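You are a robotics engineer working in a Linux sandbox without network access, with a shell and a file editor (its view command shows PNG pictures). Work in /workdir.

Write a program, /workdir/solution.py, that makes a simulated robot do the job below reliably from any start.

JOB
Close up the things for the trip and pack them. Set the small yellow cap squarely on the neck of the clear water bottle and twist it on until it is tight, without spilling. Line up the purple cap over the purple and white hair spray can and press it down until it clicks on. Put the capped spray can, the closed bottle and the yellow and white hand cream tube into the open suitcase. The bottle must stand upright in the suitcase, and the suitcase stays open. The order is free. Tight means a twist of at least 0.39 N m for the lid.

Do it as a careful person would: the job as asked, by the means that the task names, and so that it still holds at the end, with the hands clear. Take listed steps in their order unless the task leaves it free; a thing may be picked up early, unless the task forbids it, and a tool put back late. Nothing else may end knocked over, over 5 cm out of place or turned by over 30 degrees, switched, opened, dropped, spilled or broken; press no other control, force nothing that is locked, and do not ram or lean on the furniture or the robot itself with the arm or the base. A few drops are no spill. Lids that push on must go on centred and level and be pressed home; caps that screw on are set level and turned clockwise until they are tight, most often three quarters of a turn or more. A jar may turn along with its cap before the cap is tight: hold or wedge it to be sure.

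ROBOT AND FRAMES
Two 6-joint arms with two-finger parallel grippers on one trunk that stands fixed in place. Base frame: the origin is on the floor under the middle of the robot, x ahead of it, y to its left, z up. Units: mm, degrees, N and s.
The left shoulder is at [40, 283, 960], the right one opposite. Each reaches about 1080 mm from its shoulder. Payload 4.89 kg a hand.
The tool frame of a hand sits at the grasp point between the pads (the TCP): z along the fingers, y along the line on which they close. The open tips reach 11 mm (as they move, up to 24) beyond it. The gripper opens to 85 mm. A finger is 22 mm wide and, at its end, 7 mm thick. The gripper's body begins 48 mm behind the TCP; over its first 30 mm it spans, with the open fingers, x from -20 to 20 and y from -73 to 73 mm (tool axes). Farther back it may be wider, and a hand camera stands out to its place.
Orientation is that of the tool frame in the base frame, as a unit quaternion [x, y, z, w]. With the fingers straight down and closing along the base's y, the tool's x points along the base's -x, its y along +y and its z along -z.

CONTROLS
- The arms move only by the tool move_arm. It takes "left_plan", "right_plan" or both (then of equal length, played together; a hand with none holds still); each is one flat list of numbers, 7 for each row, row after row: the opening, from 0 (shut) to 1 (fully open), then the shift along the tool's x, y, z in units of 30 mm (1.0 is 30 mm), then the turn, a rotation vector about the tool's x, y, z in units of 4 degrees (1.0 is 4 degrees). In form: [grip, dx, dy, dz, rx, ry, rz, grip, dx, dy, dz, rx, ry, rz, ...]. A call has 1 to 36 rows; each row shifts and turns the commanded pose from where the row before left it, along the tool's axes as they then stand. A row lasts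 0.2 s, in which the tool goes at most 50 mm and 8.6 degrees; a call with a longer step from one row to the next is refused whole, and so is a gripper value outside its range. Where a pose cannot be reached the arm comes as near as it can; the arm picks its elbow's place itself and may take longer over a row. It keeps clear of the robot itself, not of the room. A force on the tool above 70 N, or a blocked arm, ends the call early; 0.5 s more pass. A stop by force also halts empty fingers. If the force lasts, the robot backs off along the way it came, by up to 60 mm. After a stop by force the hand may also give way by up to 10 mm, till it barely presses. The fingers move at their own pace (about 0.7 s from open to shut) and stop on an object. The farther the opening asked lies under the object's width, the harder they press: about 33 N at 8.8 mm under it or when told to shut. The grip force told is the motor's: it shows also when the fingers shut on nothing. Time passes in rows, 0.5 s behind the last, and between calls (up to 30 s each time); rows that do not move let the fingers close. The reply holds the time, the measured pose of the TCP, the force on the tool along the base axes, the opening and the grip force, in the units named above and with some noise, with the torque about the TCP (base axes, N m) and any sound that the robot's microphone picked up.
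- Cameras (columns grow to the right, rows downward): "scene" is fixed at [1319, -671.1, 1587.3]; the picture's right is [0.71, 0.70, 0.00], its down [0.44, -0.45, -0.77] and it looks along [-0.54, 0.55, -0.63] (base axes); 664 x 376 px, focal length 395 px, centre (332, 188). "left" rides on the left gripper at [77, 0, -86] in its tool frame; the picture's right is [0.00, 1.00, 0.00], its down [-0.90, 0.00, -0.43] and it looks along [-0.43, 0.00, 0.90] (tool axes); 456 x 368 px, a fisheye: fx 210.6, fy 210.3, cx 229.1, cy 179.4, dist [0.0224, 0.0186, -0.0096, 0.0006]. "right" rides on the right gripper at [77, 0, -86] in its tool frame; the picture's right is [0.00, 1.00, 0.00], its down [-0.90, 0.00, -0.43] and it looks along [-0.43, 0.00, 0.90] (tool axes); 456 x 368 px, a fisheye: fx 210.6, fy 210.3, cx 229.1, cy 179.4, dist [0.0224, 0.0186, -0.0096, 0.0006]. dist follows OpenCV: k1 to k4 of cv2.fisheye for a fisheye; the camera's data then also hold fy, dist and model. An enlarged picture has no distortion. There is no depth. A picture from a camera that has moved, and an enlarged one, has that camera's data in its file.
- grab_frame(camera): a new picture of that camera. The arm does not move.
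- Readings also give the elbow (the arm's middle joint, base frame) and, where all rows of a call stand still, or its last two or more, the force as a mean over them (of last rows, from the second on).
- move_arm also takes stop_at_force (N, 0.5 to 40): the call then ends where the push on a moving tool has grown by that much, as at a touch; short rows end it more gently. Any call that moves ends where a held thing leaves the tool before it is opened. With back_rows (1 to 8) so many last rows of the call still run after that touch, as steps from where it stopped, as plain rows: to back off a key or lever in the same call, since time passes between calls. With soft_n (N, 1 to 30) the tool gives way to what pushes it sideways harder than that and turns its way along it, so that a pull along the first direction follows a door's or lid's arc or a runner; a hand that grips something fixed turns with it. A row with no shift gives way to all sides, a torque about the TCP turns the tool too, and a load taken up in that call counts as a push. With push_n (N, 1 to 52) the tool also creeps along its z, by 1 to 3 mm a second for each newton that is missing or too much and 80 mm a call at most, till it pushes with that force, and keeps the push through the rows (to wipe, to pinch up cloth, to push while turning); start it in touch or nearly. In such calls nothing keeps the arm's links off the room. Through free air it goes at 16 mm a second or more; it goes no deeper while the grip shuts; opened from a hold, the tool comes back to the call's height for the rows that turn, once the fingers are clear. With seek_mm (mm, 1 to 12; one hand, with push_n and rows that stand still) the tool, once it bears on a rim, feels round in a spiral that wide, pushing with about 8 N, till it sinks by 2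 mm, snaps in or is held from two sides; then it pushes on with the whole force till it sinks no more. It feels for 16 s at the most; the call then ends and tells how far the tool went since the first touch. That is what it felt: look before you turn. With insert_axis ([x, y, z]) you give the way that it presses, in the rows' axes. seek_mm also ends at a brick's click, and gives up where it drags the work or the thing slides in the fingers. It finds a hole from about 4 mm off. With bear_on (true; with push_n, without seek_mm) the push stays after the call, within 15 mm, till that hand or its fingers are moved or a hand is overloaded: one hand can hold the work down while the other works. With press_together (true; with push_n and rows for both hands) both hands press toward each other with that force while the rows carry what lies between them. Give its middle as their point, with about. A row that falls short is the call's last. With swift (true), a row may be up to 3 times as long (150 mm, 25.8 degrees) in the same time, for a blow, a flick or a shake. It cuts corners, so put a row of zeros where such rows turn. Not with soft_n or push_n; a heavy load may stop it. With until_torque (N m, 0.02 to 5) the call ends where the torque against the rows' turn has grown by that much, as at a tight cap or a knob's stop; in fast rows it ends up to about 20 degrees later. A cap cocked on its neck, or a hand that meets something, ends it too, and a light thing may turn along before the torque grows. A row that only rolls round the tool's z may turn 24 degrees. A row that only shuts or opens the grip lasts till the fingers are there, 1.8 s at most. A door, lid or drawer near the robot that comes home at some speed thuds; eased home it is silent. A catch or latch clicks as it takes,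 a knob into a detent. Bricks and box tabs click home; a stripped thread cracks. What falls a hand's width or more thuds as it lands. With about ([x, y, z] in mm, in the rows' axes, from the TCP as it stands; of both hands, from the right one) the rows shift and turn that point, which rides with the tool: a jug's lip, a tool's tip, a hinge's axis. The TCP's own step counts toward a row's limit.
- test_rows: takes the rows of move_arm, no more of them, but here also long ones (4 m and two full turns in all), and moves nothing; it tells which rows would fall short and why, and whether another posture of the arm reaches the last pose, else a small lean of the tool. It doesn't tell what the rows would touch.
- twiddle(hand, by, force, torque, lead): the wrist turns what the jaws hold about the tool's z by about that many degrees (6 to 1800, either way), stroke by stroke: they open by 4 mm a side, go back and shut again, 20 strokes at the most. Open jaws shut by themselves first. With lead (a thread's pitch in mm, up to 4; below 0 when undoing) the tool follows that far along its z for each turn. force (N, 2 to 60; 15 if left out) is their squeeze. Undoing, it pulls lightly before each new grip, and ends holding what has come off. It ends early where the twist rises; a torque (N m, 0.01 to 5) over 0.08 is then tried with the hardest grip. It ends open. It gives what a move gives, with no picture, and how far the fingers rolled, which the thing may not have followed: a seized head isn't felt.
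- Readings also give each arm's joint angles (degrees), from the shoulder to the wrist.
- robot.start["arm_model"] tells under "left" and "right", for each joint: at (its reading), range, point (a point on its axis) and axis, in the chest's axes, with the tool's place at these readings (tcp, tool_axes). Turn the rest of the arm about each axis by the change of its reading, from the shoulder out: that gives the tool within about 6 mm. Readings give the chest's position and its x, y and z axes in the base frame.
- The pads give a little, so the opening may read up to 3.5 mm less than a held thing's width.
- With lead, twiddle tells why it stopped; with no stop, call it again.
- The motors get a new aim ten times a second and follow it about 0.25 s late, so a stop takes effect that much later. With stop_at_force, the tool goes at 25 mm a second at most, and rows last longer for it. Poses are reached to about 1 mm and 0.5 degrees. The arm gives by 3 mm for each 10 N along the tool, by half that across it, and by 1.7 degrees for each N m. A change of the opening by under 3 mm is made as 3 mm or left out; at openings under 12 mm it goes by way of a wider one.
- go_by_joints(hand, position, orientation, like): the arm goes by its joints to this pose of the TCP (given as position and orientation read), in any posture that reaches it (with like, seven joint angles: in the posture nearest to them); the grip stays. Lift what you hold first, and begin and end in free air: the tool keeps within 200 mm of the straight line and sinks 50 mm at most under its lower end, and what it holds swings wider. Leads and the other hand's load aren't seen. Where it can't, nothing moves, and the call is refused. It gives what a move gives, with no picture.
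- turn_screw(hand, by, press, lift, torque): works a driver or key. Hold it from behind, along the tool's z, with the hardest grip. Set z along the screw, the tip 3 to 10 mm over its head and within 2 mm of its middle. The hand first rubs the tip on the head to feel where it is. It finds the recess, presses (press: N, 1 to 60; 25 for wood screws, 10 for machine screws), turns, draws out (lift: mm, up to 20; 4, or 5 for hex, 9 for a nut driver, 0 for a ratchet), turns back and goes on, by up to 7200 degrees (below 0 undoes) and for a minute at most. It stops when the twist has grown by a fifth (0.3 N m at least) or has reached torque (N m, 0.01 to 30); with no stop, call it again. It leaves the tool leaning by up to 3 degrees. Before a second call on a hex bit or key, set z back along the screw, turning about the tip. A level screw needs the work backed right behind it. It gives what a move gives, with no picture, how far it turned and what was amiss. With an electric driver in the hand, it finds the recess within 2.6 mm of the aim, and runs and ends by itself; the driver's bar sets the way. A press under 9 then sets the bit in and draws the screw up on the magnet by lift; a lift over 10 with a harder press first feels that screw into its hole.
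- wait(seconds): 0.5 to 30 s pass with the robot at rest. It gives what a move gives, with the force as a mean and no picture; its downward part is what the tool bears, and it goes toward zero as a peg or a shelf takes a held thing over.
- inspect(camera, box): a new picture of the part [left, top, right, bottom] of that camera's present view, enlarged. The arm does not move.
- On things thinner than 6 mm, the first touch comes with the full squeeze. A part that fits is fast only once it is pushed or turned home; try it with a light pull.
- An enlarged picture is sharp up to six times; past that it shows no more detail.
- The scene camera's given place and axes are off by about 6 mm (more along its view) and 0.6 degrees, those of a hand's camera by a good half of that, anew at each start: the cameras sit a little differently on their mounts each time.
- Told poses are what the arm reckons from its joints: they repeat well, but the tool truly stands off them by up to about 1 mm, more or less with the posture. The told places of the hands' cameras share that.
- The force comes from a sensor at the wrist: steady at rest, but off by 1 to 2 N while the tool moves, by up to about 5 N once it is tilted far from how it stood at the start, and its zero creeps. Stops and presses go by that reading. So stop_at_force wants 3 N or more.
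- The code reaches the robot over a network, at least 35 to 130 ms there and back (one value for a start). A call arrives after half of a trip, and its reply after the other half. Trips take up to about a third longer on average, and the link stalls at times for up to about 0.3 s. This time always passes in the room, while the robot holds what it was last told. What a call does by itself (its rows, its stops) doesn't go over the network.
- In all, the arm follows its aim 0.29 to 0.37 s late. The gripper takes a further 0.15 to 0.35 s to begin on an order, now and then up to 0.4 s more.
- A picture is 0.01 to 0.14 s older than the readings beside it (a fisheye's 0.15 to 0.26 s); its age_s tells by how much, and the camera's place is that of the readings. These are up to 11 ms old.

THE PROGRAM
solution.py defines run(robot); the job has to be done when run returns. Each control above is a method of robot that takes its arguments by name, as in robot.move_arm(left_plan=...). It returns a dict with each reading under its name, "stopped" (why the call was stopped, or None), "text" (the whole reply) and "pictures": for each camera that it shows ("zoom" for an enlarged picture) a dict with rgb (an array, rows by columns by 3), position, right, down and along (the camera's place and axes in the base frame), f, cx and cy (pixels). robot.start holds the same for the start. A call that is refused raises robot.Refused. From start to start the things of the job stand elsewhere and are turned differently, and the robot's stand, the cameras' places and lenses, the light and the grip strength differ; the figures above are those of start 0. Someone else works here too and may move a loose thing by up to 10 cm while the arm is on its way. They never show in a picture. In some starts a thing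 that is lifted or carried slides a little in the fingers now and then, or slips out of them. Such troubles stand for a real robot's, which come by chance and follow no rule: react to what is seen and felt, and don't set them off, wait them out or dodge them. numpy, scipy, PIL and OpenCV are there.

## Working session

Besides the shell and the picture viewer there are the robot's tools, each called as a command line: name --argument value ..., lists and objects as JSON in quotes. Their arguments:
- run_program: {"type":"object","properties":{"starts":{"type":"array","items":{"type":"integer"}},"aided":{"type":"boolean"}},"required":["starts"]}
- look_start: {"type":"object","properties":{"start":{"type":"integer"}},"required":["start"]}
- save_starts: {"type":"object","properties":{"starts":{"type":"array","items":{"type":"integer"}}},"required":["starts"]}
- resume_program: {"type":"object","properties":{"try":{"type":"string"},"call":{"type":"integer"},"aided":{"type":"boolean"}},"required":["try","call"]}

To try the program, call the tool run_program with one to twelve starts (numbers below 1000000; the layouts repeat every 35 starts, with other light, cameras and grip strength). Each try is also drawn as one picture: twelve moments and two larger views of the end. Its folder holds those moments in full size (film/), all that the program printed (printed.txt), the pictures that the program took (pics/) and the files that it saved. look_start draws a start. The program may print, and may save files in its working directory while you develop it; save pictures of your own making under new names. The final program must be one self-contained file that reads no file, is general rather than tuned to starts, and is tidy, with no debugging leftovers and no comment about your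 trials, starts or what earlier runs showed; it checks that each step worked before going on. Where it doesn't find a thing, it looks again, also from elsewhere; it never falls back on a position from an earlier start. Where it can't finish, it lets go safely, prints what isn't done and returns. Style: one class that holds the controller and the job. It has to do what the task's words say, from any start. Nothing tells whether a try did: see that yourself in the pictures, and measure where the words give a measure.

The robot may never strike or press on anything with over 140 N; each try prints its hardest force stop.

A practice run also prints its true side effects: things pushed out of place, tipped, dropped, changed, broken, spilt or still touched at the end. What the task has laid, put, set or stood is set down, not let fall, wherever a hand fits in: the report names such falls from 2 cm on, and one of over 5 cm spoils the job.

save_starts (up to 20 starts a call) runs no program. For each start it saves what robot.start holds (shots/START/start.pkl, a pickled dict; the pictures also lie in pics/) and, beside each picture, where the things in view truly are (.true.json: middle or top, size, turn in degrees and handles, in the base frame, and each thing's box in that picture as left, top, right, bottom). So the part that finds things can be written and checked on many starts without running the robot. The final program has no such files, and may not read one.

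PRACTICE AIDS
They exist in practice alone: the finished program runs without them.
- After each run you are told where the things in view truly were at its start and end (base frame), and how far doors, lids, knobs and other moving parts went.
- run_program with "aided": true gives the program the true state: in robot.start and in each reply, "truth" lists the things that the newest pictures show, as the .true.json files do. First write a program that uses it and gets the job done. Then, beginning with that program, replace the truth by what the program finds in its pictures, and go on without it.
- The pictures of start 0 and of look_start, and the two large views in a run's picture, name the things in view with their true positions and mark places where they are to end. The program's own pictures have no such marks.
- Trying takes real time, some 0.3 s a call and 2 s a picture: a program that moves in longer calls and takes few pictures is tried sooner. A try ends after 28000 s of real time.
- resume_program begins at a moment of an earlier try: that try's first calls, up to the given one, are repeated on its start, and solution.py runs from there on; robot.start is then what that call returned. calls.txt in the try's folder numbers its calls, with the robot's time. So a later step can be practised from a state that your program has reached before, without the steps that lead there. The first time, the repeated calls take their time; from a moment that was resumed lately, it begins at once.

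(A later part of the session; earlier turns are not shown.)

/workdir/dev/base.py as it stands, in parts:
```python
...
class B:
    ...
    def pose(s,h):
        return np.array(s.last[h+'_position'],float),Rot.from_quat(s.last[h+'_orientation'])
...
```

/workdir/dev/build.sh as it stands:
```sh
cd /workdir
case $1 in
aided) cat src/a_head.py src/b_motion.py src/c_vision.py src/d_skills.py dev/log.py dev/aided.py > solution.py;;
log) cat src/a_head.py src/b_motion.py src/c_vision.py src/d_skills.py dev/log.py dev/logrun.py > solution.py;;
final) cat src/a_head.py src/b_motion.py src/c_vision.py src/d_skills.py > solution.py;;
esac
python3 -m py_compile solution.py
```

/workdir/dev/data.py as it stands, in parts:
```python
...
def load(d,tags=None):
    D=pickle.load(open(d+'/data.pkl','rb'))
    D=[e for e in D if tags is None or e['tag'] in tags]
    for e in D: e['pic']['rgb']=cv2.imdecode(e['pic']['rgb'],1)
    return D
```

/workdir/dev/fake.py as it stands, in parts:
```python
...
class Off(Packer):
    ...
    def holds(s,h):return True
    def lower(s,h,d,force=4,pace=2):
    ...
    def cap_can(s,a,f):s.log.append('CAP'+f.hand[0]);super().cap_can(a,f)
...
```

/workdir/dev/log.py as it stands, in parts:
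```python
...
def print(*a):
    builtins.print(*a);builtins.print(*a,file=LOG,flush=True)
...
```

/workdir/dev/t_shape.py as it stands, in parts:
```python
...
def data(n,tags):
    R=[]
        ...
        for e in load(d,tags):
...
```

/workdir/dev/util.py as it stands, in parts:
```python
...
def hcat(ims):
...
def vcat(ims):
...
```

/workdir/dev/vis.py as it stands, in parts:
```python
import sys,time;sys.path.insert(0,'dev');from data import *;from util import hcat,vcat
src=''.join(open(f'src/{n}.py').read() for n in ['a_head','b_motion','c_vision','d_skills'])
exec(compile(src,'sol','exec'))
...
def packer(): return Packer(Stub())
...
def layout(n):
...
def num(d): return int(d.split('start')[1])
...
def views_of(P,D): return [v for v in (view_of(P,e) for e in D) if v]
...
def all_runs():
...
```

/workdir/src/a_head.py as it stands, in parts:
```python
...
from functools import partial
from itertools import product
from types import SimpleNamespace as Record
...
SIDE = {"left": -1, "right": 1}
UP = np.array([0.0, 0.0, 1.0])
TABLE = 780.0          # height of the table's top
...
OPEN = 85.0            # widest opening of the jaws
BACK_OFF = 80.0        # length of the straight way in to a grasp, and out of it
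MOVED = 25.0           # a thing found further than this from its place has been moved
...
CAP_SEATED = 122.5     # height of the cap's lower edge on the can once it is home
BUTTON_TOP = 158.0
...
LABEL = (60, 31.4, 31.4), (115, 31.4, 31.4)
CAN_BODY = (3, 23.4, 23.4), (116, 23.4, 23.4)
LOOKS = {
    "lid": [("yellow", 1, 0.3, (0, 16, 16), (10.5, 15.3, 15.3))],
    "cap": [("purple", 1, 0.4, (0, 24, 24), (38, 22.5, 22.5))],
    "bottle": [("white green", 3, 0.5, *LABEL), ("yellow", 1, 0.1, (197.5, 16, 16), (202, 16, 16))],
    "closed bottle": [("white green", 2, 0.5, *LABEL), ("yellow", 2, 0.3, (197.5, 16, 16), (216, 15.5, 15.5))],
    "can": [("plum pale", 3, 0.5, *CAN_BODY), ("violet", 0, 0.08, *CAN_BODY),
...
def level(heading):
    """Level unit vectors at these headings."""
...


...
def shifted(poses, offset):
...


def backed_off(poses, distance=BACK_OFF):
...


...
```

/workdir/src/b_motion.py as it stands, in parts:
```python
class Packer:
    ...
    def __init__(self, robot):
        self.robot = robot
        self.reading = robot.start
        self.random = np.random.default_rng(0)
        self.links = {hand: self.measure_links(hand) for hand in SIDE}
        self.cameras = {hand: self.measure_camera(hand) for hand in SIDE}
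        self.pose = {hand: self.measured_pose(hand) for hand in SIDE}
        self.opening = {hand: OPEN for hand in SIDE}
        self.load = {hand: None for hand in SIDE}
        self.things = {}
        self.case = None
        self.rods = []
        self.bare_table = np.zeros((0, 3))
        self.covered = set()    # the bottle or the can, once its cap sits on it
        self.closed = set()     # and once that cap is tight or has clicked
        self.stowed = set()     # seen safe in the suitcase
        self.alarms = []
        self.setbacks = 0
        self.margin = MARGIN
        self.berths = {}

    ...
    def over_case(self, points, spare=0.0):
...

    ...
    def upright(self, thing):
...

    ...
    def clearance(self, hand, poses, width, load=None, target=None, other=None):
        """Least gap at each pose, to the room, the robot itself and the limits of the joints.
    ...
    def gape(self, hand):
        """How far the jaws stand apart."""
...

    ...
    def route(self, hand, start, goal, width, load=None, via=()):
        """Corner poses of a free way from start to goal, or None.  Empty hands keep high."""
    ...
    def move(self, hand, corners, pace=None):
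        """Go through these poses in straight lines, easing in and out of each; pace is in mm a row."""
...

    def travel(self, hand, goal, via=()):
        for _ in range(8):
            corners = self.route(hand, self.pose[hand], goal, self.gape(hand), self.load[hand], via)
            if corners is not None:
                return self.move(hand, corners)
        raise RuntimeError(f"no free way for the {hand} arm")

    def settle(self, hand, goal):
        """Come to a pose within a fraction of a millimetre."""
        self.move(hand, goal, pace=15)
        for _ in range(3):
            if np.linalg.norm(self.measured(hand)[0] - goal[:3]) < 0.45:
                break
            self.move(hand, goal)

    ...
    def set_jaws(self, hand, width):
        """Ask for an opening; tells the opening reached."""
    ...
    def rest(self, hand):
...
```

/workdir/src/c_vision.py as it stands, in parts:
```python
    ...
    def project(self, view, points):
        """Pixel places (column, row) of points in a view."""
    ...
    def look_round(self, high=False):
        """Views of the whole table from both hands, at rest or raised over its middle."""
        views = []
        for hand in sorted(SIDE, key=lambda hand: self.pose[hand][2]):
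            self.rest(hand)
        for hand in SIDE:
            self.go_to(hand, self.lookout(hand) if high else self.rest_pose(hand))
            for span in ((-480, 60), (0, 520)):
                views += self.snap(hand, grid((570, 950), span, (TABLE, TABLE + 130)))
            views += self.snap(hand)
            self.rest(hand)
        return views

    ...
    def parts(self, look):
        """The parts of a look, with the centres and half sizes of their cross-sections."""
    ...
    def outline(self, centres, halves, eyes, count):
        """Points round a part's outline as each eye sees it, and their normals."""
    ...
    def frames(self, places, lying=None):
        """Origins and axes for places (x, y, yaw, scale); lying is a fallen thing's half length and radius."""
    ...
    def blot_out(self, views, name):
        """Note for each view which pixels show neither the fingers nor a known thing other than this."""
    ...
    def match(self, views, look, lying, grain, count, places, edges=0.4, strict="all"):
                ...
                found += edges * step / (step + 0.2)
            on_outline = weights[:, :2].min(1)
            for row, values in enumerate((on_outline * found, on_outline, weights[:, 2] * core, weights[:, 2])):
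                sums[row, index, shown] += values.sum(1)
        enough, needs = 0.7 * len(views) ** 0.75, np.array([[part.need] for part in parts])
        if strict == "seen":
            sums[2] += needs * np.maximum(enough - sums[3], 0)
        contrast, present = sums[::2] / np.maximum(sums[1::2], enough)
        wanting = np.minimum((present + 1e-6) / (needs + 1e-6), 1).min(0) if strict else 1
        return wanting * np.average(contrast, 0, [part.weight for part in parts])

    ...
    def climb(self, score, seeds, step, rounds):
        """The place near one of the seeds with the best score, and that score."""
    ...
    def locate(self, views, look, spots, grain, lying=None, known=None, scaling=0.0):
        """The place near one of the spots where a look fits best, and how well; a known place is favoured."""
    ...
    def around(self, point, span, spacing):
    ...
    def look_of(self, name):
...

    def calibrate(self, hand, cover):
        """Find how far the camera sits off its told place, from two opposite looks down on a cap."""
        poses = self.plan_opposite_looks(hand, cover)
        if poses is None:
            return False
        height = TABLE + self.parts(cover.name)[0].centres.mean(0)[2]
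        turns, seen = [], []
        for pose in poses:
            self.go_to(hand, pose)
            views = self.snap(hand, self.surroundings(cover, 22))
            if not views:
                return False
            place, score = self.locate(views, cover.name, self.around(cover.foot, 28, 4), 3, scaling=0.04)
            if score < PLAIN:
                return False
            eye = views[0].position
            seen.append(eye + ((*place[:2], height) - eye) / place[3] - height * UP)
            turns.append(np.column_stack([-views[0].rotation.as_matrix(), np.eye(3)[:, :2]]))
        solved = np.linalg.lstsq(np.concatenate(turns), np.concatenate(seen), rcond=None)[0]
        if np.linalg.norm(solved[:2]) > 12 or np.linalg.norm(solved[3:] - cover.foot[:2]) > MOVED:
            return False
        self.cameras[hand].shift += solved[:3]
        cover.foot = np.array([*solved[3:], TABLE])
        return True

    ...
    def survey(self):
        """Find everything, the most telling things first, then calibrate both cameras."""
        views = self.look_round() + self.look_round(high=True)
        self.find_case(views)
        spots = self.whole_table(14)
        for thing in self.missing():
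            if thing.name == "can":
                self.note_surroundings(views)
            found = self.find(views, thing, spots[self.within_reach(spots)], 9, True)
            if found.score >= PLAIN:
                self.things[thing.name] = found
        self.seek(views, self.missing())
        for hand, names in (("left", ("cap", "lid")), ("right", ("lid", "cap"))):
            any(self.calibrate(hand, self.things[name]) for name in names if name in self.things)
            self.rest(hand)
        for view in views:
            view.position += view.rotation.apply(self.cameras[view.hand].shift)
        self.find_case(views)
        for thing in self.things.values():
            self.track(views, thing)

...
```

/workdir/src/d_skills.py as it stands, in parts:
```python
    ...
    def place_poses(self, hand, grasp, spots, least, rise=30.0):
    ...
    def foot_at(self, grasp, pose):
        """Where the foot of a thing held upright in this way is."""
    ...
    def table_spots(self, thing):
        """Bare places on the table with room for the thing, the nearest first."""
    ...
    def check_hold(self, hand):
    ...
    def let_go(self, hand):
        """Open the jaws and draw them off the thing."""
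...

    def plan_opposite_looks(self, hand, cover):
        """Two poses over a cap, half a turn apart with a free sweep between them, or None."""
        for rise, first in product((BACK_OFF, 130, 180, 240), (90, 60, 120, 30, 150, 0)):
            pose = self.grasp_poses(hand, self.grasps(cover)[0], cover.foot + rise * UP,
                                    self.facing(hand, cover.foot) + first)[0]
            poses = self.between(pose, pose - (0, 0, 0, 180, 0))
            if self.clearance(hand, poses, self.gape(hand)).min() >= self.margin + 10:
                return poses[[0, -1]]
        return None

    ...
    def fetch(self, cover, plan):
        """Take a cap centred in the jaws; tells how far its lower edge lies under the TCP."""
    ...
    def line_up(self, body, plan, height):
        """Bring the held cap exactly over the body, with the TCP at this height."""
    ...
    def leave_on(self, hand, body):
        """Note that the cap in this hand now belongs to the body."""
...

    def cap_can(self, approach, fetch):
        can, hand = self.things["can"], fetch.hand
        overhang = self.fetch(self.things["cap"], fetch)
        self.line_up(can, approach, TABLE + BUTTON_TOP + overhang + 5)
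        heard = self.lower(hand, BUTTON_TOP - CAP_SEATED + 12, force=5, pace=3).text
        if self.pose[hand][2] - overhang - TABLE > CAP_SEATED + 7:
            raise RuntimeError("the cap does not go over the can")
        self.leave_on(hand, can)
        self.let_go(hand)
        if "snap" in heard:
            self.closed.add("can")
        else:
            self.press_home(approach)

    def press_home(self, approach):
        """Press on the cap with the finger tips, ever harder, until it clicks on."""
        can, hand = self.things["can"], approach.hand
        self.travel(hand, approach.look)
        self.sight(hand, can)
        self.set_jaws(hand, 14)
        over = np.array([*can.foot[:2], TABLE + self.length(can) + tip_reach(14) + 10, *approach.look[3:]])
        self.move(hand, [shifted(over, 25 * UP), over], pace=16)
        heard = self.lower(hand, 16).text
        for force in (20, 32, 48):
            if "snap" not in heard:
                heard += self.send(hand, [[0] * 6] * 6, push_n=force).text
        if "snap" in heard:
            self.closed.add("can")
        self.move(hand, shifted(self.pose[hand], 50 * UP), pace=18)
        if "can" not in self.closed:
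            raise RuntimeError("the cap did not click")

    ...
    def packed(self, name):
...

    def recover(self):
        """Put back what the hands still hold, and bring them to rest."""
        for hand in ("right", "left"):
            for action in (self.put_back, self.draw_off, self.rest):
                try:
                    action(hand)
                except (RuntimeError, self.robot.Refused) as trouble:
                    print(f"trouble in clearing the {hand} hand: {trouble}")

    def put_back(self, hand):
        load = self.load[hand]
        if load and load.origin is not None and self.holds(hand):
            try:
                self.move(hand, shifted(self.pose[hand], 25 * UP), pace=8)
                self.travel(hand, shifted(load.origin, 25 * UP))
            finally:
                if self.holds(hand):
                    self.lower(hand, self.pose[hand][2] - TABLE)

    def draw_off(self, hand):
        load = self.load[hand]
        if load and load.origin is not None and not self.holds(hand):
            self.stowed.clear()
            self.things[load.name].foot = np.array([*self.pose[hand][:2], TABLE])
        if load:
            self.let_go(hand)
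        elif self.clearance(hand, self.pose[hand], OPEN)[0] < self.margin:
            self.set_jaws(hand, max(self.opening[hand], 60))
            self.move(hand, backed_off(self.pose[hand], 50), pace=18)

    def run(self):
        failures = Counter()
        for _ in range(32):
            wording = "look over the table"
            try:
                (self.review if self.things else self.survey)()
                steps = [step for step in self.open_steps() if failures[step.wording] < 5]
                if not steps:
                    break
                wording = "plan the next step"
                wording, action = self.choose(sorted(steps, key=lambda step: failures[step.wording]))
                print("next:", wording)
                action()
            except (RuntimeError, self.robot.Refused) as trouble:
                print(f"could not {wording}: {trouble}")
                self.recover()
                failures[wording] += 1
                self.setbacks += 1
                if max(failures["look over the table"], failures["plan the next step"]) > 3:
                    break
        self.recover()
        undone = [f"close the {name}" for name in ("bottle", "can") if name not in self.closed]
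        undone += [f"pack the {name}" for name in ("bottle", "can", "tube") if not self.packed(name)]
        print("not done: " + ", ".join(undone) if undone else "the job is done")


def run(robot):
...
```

```bash
cd /workdir; cat > dev/t_cal.py <<'E'
from vis import *
ims=[]
VAR={'a':[("purple", 1, 0.4, (0, 24, 24), (38, 22.5, 22.5))],
 'b':[("purple", 2, 0.4, (0, 24, 24), (38, 22.5, 22.5)),("purple",1,0.4,(37,22.5,22.5),(38,22.5,22.5))],
 'c':[("purple", 1, 0.4, (0, 24, 24), (38, 22.5, 22.5)),("purple",1,0.4,(39,22,22),(40,22,22))],
 'd':[("purple plum", 1, 0.4, (0, 24, 24), (38, 22.5, 22.5))],}
for d in all_runs():
    if int(d[5:8])<19 or d[5:8]=='020':continue
    D=pickle.load(open(d+'/data.pkl','rb'));L=layout(num(d))
    D=[e for e in D if 'model' not in e['pic'] and np.linalg.norm(L['cap'][:2]-e['tool'][0][:2])<15 and abs(Rotation.from_quat(e['tool'][1]).as_matrix()[2,2])>.99][:4]
    for e in D: e['pic']['rgb']=cv2.imdecode(e['pic']['rgb'],1)
    for k,look in VAR.items():
      LOOKS['cap']=look;out=[]
      for e in D:
        P=packer();P.case=e['case'];P.things=e['things'];V=views_of(P,[e]);n='cap'
        if not V or n not in P.things:continue
        pl,s=P.locate(V,n,P.around(P.things[n].foot,28,4),3,scaling=0.04);out.append(f"{e['hand'][0]}{e['tool'][0][2]-780:.0f} {s:.2f} x{pl[3]:.3f} {np.round(pl[:2]-L[n][:2],1)}")
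        if k==sys.argv[1] and len(out)==1:
            o,a=P.frames(pl[None]);im=V[0].lens['rgb'][...,::-1].copy()
            for part in P.parts(n):
              pts,_=P.outline(part.centres,part.halves,((V[0].position-o)@a.transpose(0,2,1))[:,0],50);m=part.centres.mean(0)
              for q in P.project(V[0],(o+(m+(pts-m)*pl[3])@a)[0]): cv2.circle(im,(int(q[0]),int(q[1])),1,(0,0,255),-1)
            ims.append(cv2.resize(im[::-1,::-1],(300,300),interpolation=cv2.INTER_AREA))
      print(d[5:],k,*out,sep=' | ')
if ims:cv2.imwrite('view/a.png',vcat([hcat(ims[i:i+5]) for i in range(0,len(ims),5)]))
E
python3 dev/t_cal.py a
```

```text
019_start0 | a | l123 0.46 x1.009 [1.  3.1] | l122 0.63 x1.003 [-0.3 -1.6] | l184 0.50 x1.000 [1.3 0.3] | l123 0.48 x1.007 [1.  0.4]
019_start0 | b | l123 0.48 x1.014 [0.9 3. ] | l122 0.58 x1.004 [-0.3 -1.5] | l184 0.51 x1.009 [0.9 0.3] | l123 0.47 x1.012 [0.8 0.4]
019_start0 | c | l123 0.48 x1.029 [0.2 2.4] | l122 0.54 x1.004 [-0.1 -1.4] | l184 0.47 x1.021 [0.3 0.3] | l123 0.45 x1.015 [0.4 0.4]
019_start0 | d | l123 0.54 x1.007 [1.2 3.2] | l122 0.66 x1.007 [-0.2 -1.6] | l184 0.57 x0.998 [1.5 0.3] | l123 0.56 x1.008 [1.1 0.3]
019_start1 | a | l123 0.00 x1.052 [-16.5 -27.3] | l124 0.00 x1.002 [10.2 18.5] | l183 0.00 x0.960 [-25.6   9.8] | l123 0.00 x1.000 [-24.3   8.9]
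019_start1 | b | l123 0.00 x0.952 [-12.4 -18.6] | l124 0.00 x0.908 [14.  21.5] | l183 0.00 x0.953 [-26.2   2.9] | l123 0.00 x1.053 [-22.3  10.1]
019_start1 | c | l123 0.00 x0.914 [-11.2 -24.1] | l124 0.00 x0.952 [32.6 13.6] | l183 0.00 x0.986 [-12.6 -23.9] | l123 0.00 x1.053 [-22.3  10.1]
019_start1 | d | l123 0.00 x0.988 [-14.5 -25.6] | l124 0.00 x1.002 [10.2 18.5] | l183 0.00 x0.960 [-25.6   9.8] | l123 0.00 x1.000 [-24.3   8.9]
019_start2 | a | l223 0.51 x1.011 [1.4 2.9] | l223 0.58 x1.012 [-0.8 -3.3] | l183 0.51 x1.000 [0.5 0.1] | l123 0.49 x1.004 [ 0.3 -0.1]
019_start2 | b | l223 0.53 x1.020 [1.3 2.6] | l223 0.54 x1.020 [-0.7 -3. ] | l183 0.50 x1.006 [0.1 0.1] | l123 0.49 x1.010 [ 0.1 -0.1]
019_start2 | c | l223 0.53 x1.037 [1.1 1.9] | l223 0.51 x1.020 [-0.8 -3. ] | l183 0.49 x1.019 [-0.5  0.3] | l123 0.47 x1.019 [-0.6  0.1]
019_start2 | d | l223 0.55 x1.015 [1.5 3. ] | l223 0.64 x1.013 [-0.9 -3.4] | l183 0.59 x1.000 [0.6 0. ] | l123 0.58 x1.005 [ 0.4 -0.1]
019_start3 | a | l222 0.51 x1.013 [ 5.2 -0.4] | l223 0.59 x1.014 [-4.8  0.3] | l184 0.55 x1.001 [ 0.2 -0.1] | l123 0.53 x1.004 [0.1 0.3]
019_start3 | b | l222 0.53 x1.021 [ 5.  -0.8] | l223 0.55 x1.021 [-4.7  0.6] | l184 0.53 x1.007 [-0.   0.1] | l123 0.51 x1.009 [-0.1  0.4]
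019_start3 | c | l222 0.51 x1.038 [ 4.7 -1.3] | l223 0.52 x1.035 [-4.5  1.1] | l184 0.50 x1.016 [-0.5  0.3] | l123 0.48 x1.012 [-0.5  0.6]
019_start3 | d | l222 0.58 x1.014 [ 5.2 -0.3] | l223 0.65 x1.016 [-4.9  0.3] | l184 0.64 x1.003 [ 0.3 -0.1] | l123 0.62 x1.007 [0.1 0.3]
021_start0 | a | l122 0.46 x1.008 [1.1 3.3] | l124 0.63 x1.008 [-0.5 -2. ] | l183 0.50 x0.995 [0.8 0. ] | l123 0.48 x1.000 [0.5 0.3]
021_start0 | b | l122 0.48 x1.013 [1.  3.2] | l124 0.58 x1.011 [-0.4 -2. ] | l183 0.51 x1.003 [0.5 0. ] | l123 0.47 x1.005 [0.3 0.4]
021_start0 | c | l122 0.47 x1.025 [0.4 2.7] | l124 0.54 x1.010 [-0.2 -1.8] | l183 0.47 x1.017 [-0.2  0.1] | l123 0.45 x1.009 [-0.1  0.4]
021_start0 | d | l122 0.54 x1.006 [1.3 3.4] | l124 0.66 x1.013 [-0.4 -2. ] | l183 0.58 x0.994 [1.1 0. ] | l123 0.56 x1.001 [0.7 0.3]
021_start1 | a | l122 0.48 x1.002 [-0.6  1. ] | l123 0.62 x1.003 [ 3.  -0.3] | l183 0.52 x0.999 [1.1 1.3] | l123 0.50 x1.001 [1.4 0.6]
021_start1 | b | l122 0.52 x1.007 [-0.7  0.7] | l123 0.57 x1.007 [ 3.  -0.1] | l183 0.53 x1.004 [0.8 1.4] | l123 0.51 x1.005 [1.1 0.7]
021_start1 | c | l122 0.52 x1.019 [-0.9 -0. ] | l123 0.53 x1.006 [3.  0.1] | l183 0.52 x1.012 [0.4 1.5] | l123 0.49 x1.009 [0.7 0.9]
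021_start1 | d | l122 0.55 x1.003 [-0.5  1.1] | l123 0.66 x1.008 [ 3.  -0.3] | l183 0.60 x0.999 [1.2 1.2] | l123 0.61 x1.001 [1.5 0.6]
021_start2 | a | l224 0.51 x1.015 [1.9 3.2] | l224 0.57 x1.014 [-1.1 -3. ] | l183 0.51 x0.995 [0.1 0.5] | l123 0.50 x1.000 [0.3 0.3]
021_start2 | b | l224 0.53 x1.024 [1.8 2.9] | l224 0.54 x1.021 [-1.  -2.8] | l183 0.50 x1.001 [-0.2  0.6] | l123 0.49 x1.005 [0.  0.3]
021_start2 | c | l224 0.52 x1.040 [1.6 2.3] | l224 0.51 x1.024 [-1.  -2.6] | l183 0.48 x1.013 [-0.8  0.7] | l123 0.47 x1.014 [-0.7  0.5]
021_start2 | d | l224 0.55 x1.019 [1.9 3.2] | l224 0.64 x1.015 [-1.1 -3.2] | l183 0.59 x0.996 [0.3 0.5] | l123 0.59 x1.001 [0.4 0.2]
021_start3 | a | l223 0.52 x1.016 [ 4.9 -0.4] | l222 0.59 x1.012 [-5.   0.4] | l183 0.53 x1.000 [ 0.3 -0. ] | l123 0.51 x0.999 [-0.2  0.2]
021_start3 | b | l223 0.53 x1.024 [ 4.8 -0.7] | l222 0.55 x1.020 [-4.9  0.6] | l183 0.50 x1.007 [-0. -0.] | l123 0.49 x1.006 [-0.4  0.2]
021_start3 | c | l223 0.52 x1.041 [ 4.5 -1.3] | l222 0.52 x1.034 [-4.7  1.1] | l183 0.47 x1.016 [-0.5  0. ] | l123 0.46 x1.008 [-0.9  0.2]
021_start3 | d | l223 0.58 x1.017 [ 5.  -0.3] | l222 0.64 x1.015 [-5.   0.3] | l183 0.60 x1.002 [ 0.3 -0.1] | l123 0.58 x1.004 [-0.3  0.2]
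021_start5 | a | l282 0.52 x1.069 [-4.6  8.5] | l283 0.59 x0.993 [ 6.8 -1.2] | l182 0.53 x0.953 [-4.4  0.4] | l123 0.38 x1.014 [ 2.6 -0.1]
021_start5 | b | l282 0.57 x1.005 [-6.3  0.3] | l283 0.55 x1.001 [ 7.  -0.9] | l182 0.51 x0.958 [-4.8  0.5] | l123 0.50 x0.944 [-5.6  1.1]
021_start5 | c | l282 0.56 x1.022 [-6.5 -0.2] | l283 0.52 x1.015 [ 7.1 -0.4] | l182 0.49 x0.970 [-5.4  0.7] | l123 0.47 x0.948 [-6.   1.3]
021_start5 | d | l282 0.57 x0.999 [-6.2  0.7] | l283 0.65 x0.995 [ 6.9 -1.3] | l182 0.61 x0.954 [-4.2  0.4] | l123 0.61 x0.943 [-5.1  1.1]
021_start6 | a | l122 0.48 x1.011 [1.9 0.6] | l123 0.60 x1.009 [-1.  0.] | l182 0.53 x0.999 [0.7 0.4] | l123 0.53 x1.003 [ 1.  -0.1]
021_start6 | b | l122 0.51 x1.017 [1.8 0.3] | l123 0.56 x1.015 [-0.9  0.2] | l182 0.52 x1.004 [0.5 0.4] | l123 0.52 x1.008 [ 0.8 -0. ]
021_start6 | c | l122 0.50 x1.030 [ 1.4 -0.4] | l123 0.52 x1.013 [-0.9  0.4] | l182 0.50 x1.015 [0.  0.7] | l123 0.49 x1.012 [0.4 0.2]
021_start6 | d | l122 0.58 x1.010 [2.1 0.7] | l123 0.65 x1.013 [-0.9  0.1] | l182 0.64 x0.999 [0.8 0.3] | l123 0.64 x1.006 [ 1.  -0.1]
```

View /workdir/view/a.png

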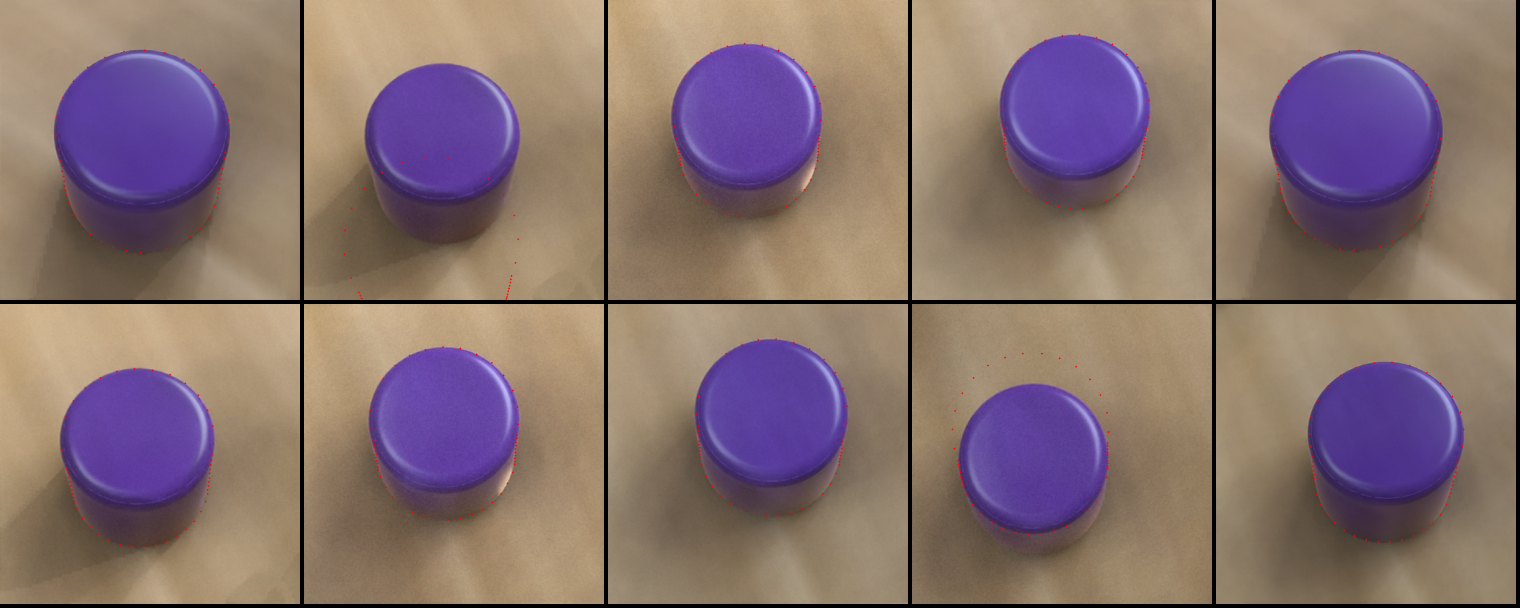

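```bash
cd /workdir; cp -r src src_v2; python3 - <<'E'
import re
def sub(f,a,b):
    s=open(f).read();assert s.count(a)==1,(f,a,s.count(a));open(f,'w').write(s.replace(a,b))
A,B,C,D=['src/'+n+'.py' for n in('a_head','b_motion','c_vision','d_skills')]
sub(A,'''CAN_BODY = (3, 23.4, 23.4), (116, 23.4, 23.4)
''','''CAN_BODY = (3, 23.4, 23.4), (116, 23.4, 23.4)
CAP_BODY = (0, 24, 24), (38, 22.5, 22.5)
''')
sub(A,'''[("purple", 1, 0.4, (0, 24, 24), (38, 22.5, 22.5))],''','''[("purple plum", 1, 0.4, *CAP_BODY), ("purple", 0, 0.4, *CAP_BODY)],''')
# calibration
sub(C,'''    def calibrate(self, hand, cover):
        """Find how far the camera sits off its told place, from two opposite looks down on a cap."""
        poses = self.plan_opposite_looks(hand, cover)
        if poses is None:
            return False
        height = TABLE + self.parts(cover.name)[0].centres.mean(0)[2]
        turns, seen = [], []
''','''    def calibrate(self, hand):
        """Find how far the camera sits off its told place, from two opposite looks down on a cap."""
        covers = [self.things[name] for name in ("lid", "cap") if name in self.things]
        plans = ((cover, self.plan_opposite_looks(hand, cover, rise))
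                 for rise, cover in product((BACK_OFF, 130, 180, 240), covers))
        for cover, poses in islice((plan for plan in plans if plan[1] is not None), 2):
            if self.compare_looks(hand, cover, poses):
                self.calibrated.add(hand)
                break
        self.rest(hand)

    def compare_looks(self, hand, cover, poses):
        """Correct the camera's place and the cap's from looks at these poses; tells whether they agreed."""
        height = TABLE + self.parts(cover.name)[0].centres.mean(0)[2]
        turns, seen = [], []
''')
sub(C,'''        if np.linalg.norm(solved[:2]) > 12 or np.linalg.norm(solved[3:] - cover.foot[:2]) > MOVED:
''','''        if (abs(seen[0][2] - seen[1][2]) > 7 or np.linalg.norm(solved[:2]) > 12
                or np.linalg.norm(solved[3:] - cover.foot[:2]) > MOVED):
''')
sub(C,'''        for hand, names in (("left", ("cap", "lid")), ("right", ("lid", "cap"))):
            any(self.calibrate(hand, self.things[name]) for name in names if name in self.things)
            self.rest(hand)
''','''        for hand in SIDE:
            self.calibrate(hand)
''')
sub(A,'from itertools import product','from itertools import islice, product')
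sub(B,'''        self.alarms = []
''','''        self.calibrated = set()
        self.alarms = []
''')
sub(D,'''    def plan_opposite_looks(self, hand, cover):
        """Two poses over a cap, half a turn apart with a free sweep between them, or None."""
        for rise, first in product((BACK_OFF, 130, 180, 240), (90, 60, 120, 30, 150, 0)):
''','''    def plan_opposite_looks(self, hand, cover, rise):
        """Two poses over a cap, half a turn apart with a free sweep between them, or None."""
        for first in (90, 60, 120, 30, 150, 0) if self.upright(cover) else ():
''')
E
grep -n "calibrated" src/*
```

```text
src/b_motion.py:20:        self.calibrated = set()
src/c_vision.py:378:                self.calibrated.add(hand)
```

```bash
cd /workdir; cat > dev/sub.py <<'E'
def sub(f,a,b):
    s=open(f).read();assert s.count(a)==1,(f,a,s.count(a));open(f,'w').write(s.replace(a,b))
def between(f,a,b,new):
    s=open(f).read();assert s.count(a)==1,(f,a,s.count(a));i=s.index(a);j=s.index(b,i+1) if b else len(s);open(f,'w').write(s[:i]+new+s[j:])
A,B,C,D=['src/'+n+'.py' for n in('a_head','b_motion','c_vision','d_skills')]
E
cat > dev/t_incase.py <<'E'
# looks into the case: score of the known place with different gates, true place and empty places
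from vis import *
for d in all_runs():
    if int(d[5:8])<int(sys.argv[1]) or d[5:8]=='020':continue
    D=pickle.load(open(d+'/data.pkl','rb'));i=12;done=0
    while i<len(D)-3 and done<4:
        E=D[i:i+4];e=E[0];i+=1
        if ['model' in x['pic'] for x in E]!=[False,True,False,True] or E[0]['hand']!='left' or E[2]['hand']!='right' or not e['case']:continue
        P=packer();P.case=e['case'];P.things=e['things'];P.covered=e['covered']
        ins=[n for n in P.things if P.packed(n)]
        if not ins:continue
        for x in E:x['pic']['rgb']=cv2.imdecode(x['pic']['rgb'],1)
        V=views_of(P,E);i+=3;done+=1
        for n in ins:
            t=P.things[n];P.blot_out(V,n);look=P.look_of(n);step=np.array([6.4,6.4,15*(n=='tube'),0]);out=[]
            for strict in('seen',None):
                f=partial(P.match,V,look,None,4,40,strict=strict)
                s=P.climb(f,np.array([[*t.foot[:2],t.yaw,1]]),step,5)[1]
                fs=[P.climb(f,np.array([[*(t.foot[:2]+o),t.yaw,1]]),step,5)[1] for o in((0,70),(0,-70),(70,0),(-70,0),(50,50),(-50,-50)) if P.over_case(t.foot+(*o,0),-20)]
                out.append(f'{strict} true {s:.2f} false {max(fs):.2f}')
            print(d[5:],n,*out,sep=' | ')
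E
python3 dev/t_incase.py 21
```

```text
021_start0 | can | seen true 0.41 false 0.06 | None true 0.41 false 0.10
021_start0 | tube | seen true 0.12 false 0.04 | None true 0.33 false 0.12
021_start0 | can | seen true 0.36 false 0.07 | None true 0.36 false 0.11
021_start0 | can | seen true 0.39 false 0.07 | None true 0.39 false 0.11
021_start0 | can | seen true 0.38 false 0.07 | None true 0.38 false 0.12
021_start1 | tube | seen true 0.17 false 0.03 | None true 0.23 false 0.08
021_start1 | can | seen true 0.40 false 0.05 | None true 0.40 false 0.11
021_start1 | tube | seen true 0.16 false 0.03 | None true 0.25 false 0.10
021_start1 | can | seen true 0.35 false 0.10 | None true 0.35 false 0.08
021_start1 | tube | seen true 0.15 false 0.02 | None true 0.23 false 0.10
021_start1 | can | seen true 0.39 false 0.14 | None true 0.39 false 0.14
021_start1 | tube | seen true 0.16 false 0.06 | None true 0.17 false 0.13
021_start2 | tube | seen true 0.43 false 0.02 | None true 0.43 false 0.11
021_start2 | tube | seen true 0.41 false 0.07 | None true 0.41 false 0.11
021_start2 | can | seen true 0.39 false 0.05 | None true 0.39 false 0.12
021_start2 | tube | seen true 0.43 false 0.16 | None true 0.43 false 0.14
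021_start2 | can | seen true 0.32 false 0.12 | None true 0.32 false 0.12
021_start2 | tube | seen true 0.41 false 0.04 | None true 0.41 false 0.08
021_start2 | can | seen true 0.38 false 0.09 | None true 0.38 false 0.08
021_start3 | tube | seen true 0.27 false 0.02 | None true 0.35 false 0.14
021_start3 | tube | seen true 0.34 false 0.06 | None true 0.37 false 0.13
021_start3 | can | seen true 0.41 false 0.05 | None true 0.41 false 0.10
021_start5 | tube | seen true 0.35 false 0.01 | None true 0.35 false 0.17
021_start5 | tube | seen true 0.32 false 0.04 | None true 0.34 false 0.13
021_start5 | can | seen true 0.39 false 0.07 | None true 0.39 false 0.09
021_start6 | tube | seen true 0.43 false 0.01 | None true 0.43 false 0.11
021_start6 | tube | seen true 0.45 false 0.04 | None true 0.45 false 0.14
021_start6 | can | seen true 0.42 false 0.10 | None true 0.42 false 0.12
```

```bash
cd /workdir; cat > /tmp/e.py <<'E'
import sys;sys.path.insert(0,'dev');from sub import *
sub(C,'''        wanting = np.minimum((present + 1e-6) / (needs + 1e-6), 1).min(0) if strict else 1
''','''        wanting = np.minimum((present + 1e-6) / (needs + 1e-6), 1).min(0) ** {"all": 1, "seen": 0.5, None: 0}[strict]
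''')
between(D,'    def cap_can(self','    def press_home','''    def cap_can(self, approach, fetch):
        can, hand = self.things["can"], fetch.hand
        overhang = self.fetch(self.things["cap"], fetch)
        self.line_up(can, approach, TABLE + BUTTON_TOP + overhang + 5)
        heard = self.slip_over(hand, overhang)
        self.leave_on(hand, can)
        self.let_go(hand)
        if "snap" in heard:
            self.closed.add("can")
        else:
            self.press_home(approach)

    def slip_over(self, hand, overhang):
        """Lower the cap over the can, a little further aside each time it lands on the rim; tells what was heard."""
        above = self.pose[hand]
        for aside in [np.zeros(3), *(3.5 * level(above[3] + np.array([90, -90, 0, 180])))]:
            if aside.any():
                self.move(hand, [*self.pose[hand][:2], *above[2:]], pace=8)
                self.settle(hand, shifted(above, aside))
            heard = self.lower(hand, BUTTON_TOP - CAP_SEATED + 12, force=5, pace=3).text
            self.check_hold(hand)
            if self.pose[hand][2] - overhang - TABLE < CAP_SEATED + 7:
                return heard
        raise RuntimeError("the cap does not go over the can")

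''')
between(D,'    def recover(self','    def run(self','''    def recover(self):
        """Clear the hands that carry nothing, then put back what the others carry, and bring both to rest."""
        carrying = [hand for hand in SIDE if self.carries(hand)]
        actions = [(self.lift_clear, hand) for hand in carrying]
        actions += product((self.draw_off,), [hand for hand in ("right", "left") if hand not in carrying])
        actions += product((self.rest,), [hand for hand in ("right", "left") if hand not in carrying])
        actions += product((self.put_back, self.draw_off, self.rest), carrying)
        for action, hand in actions:
            try:
                action(hand)
            except (RuntimeError, self.robot.Refused) as trouble:
                print(f"trouble in clearing the {hand} hand: {trouble}")

    def carries(self, hand):
        return self.load[hand] and self.load[hand].origin is not None and self.holds(hand)

    def lift_clear(self, hand):
        self.move(hand, shifted(self.pose[hand], 25 * UP), pace=8)

    def put_back(self, hand):
        """Stand the carried thing where it came from, else on some other bare place."""
        load = self.load[hand]
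        thing = self.things[load.name]
        spare = self.place_poses(hand, load.grasp, self.table_spots(thing)[:40], self.margin)
        for place in [load.origin, *spare[:60:10]]:
            above = shifted(place, 30 * UP)
            way = self.find_way(hand, above)
            if way is not None:
                self.move(hand, way)
                if place is not load.origin:
                    thing.foot, thing.axis, thing.yaw = self.foot_at(load.grasp, place), UP, place[3]
                break
        self.lower(hand, self.pose[hand][2] - TABLE)

    def draw_off(self, hand):
        load = self.load[hand]
        if load and load.origin is not None and not self.holds(hand):
            self.stowed.clear()
            self.things[load.name].foot = np.array([*self.pose[hand][:2], TABLE])
        if load:
            self.let_go(hand)
        elif self.clearance(hand, self.pose[hand], OPEN)[0] < self.margin:
            self.set_jaws(hand, max(self.opening[hand], 60))
            self.move(hand, backed_off(self.pose[hand], 50), pace=18)

''')
between(B,'    def travel(self','    def settle','''    def find_way(self, hand, goal, via=()):
        """Corner poses of a free way from where the hand is, or None."""
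        ways = (self.route(hand, self.pose[hand], goal, self.gape(hand), self.load[hand], via) for _ in range(8))
        return next((way for way in ways if way is not None), None)

    def travel(self, hand, goal, via=()):
        way = self.find_way(hand, goal, via)
        if way is None:
            raise RuntimeError(f"no free way for the {hand} arm")
        self.move(hand, way)

''')
E
python3 /tmp/e.py; python3 dev/fake.py 0 5 7 | cut -c1-300; python3 dev/t_cal.py a | grep " a " | cut -c1-100 | head -0; bash dev/build.sh log
```

```text
0 cpu9 sim202 CAPl | can:r143/50 h24>0@1011,-250 | SCREW320 | bottle:r208/50 h12>-0@1043,-399 | tube:l116/50 h-97>24@725,413 | tube:r116/60 h38>24@1013,-101
5 cpu5 sim199 tube:r116/50 h24>0@1013,-124 | bottle:l92/62 h-24>-36@700,-141 | CAPl | can:r143/50 h36>-0@1011,-239 | SCREW320 | bottle:r208/50 h12>0@1043,-349
7 cpu3 sim184 tube:r116/50 h7>60@1002,-121 | CAPl | can:r143/50 h24>12@949,-196 | SCREW320 | bottle:r208/50 h12>0@1016,-339
```

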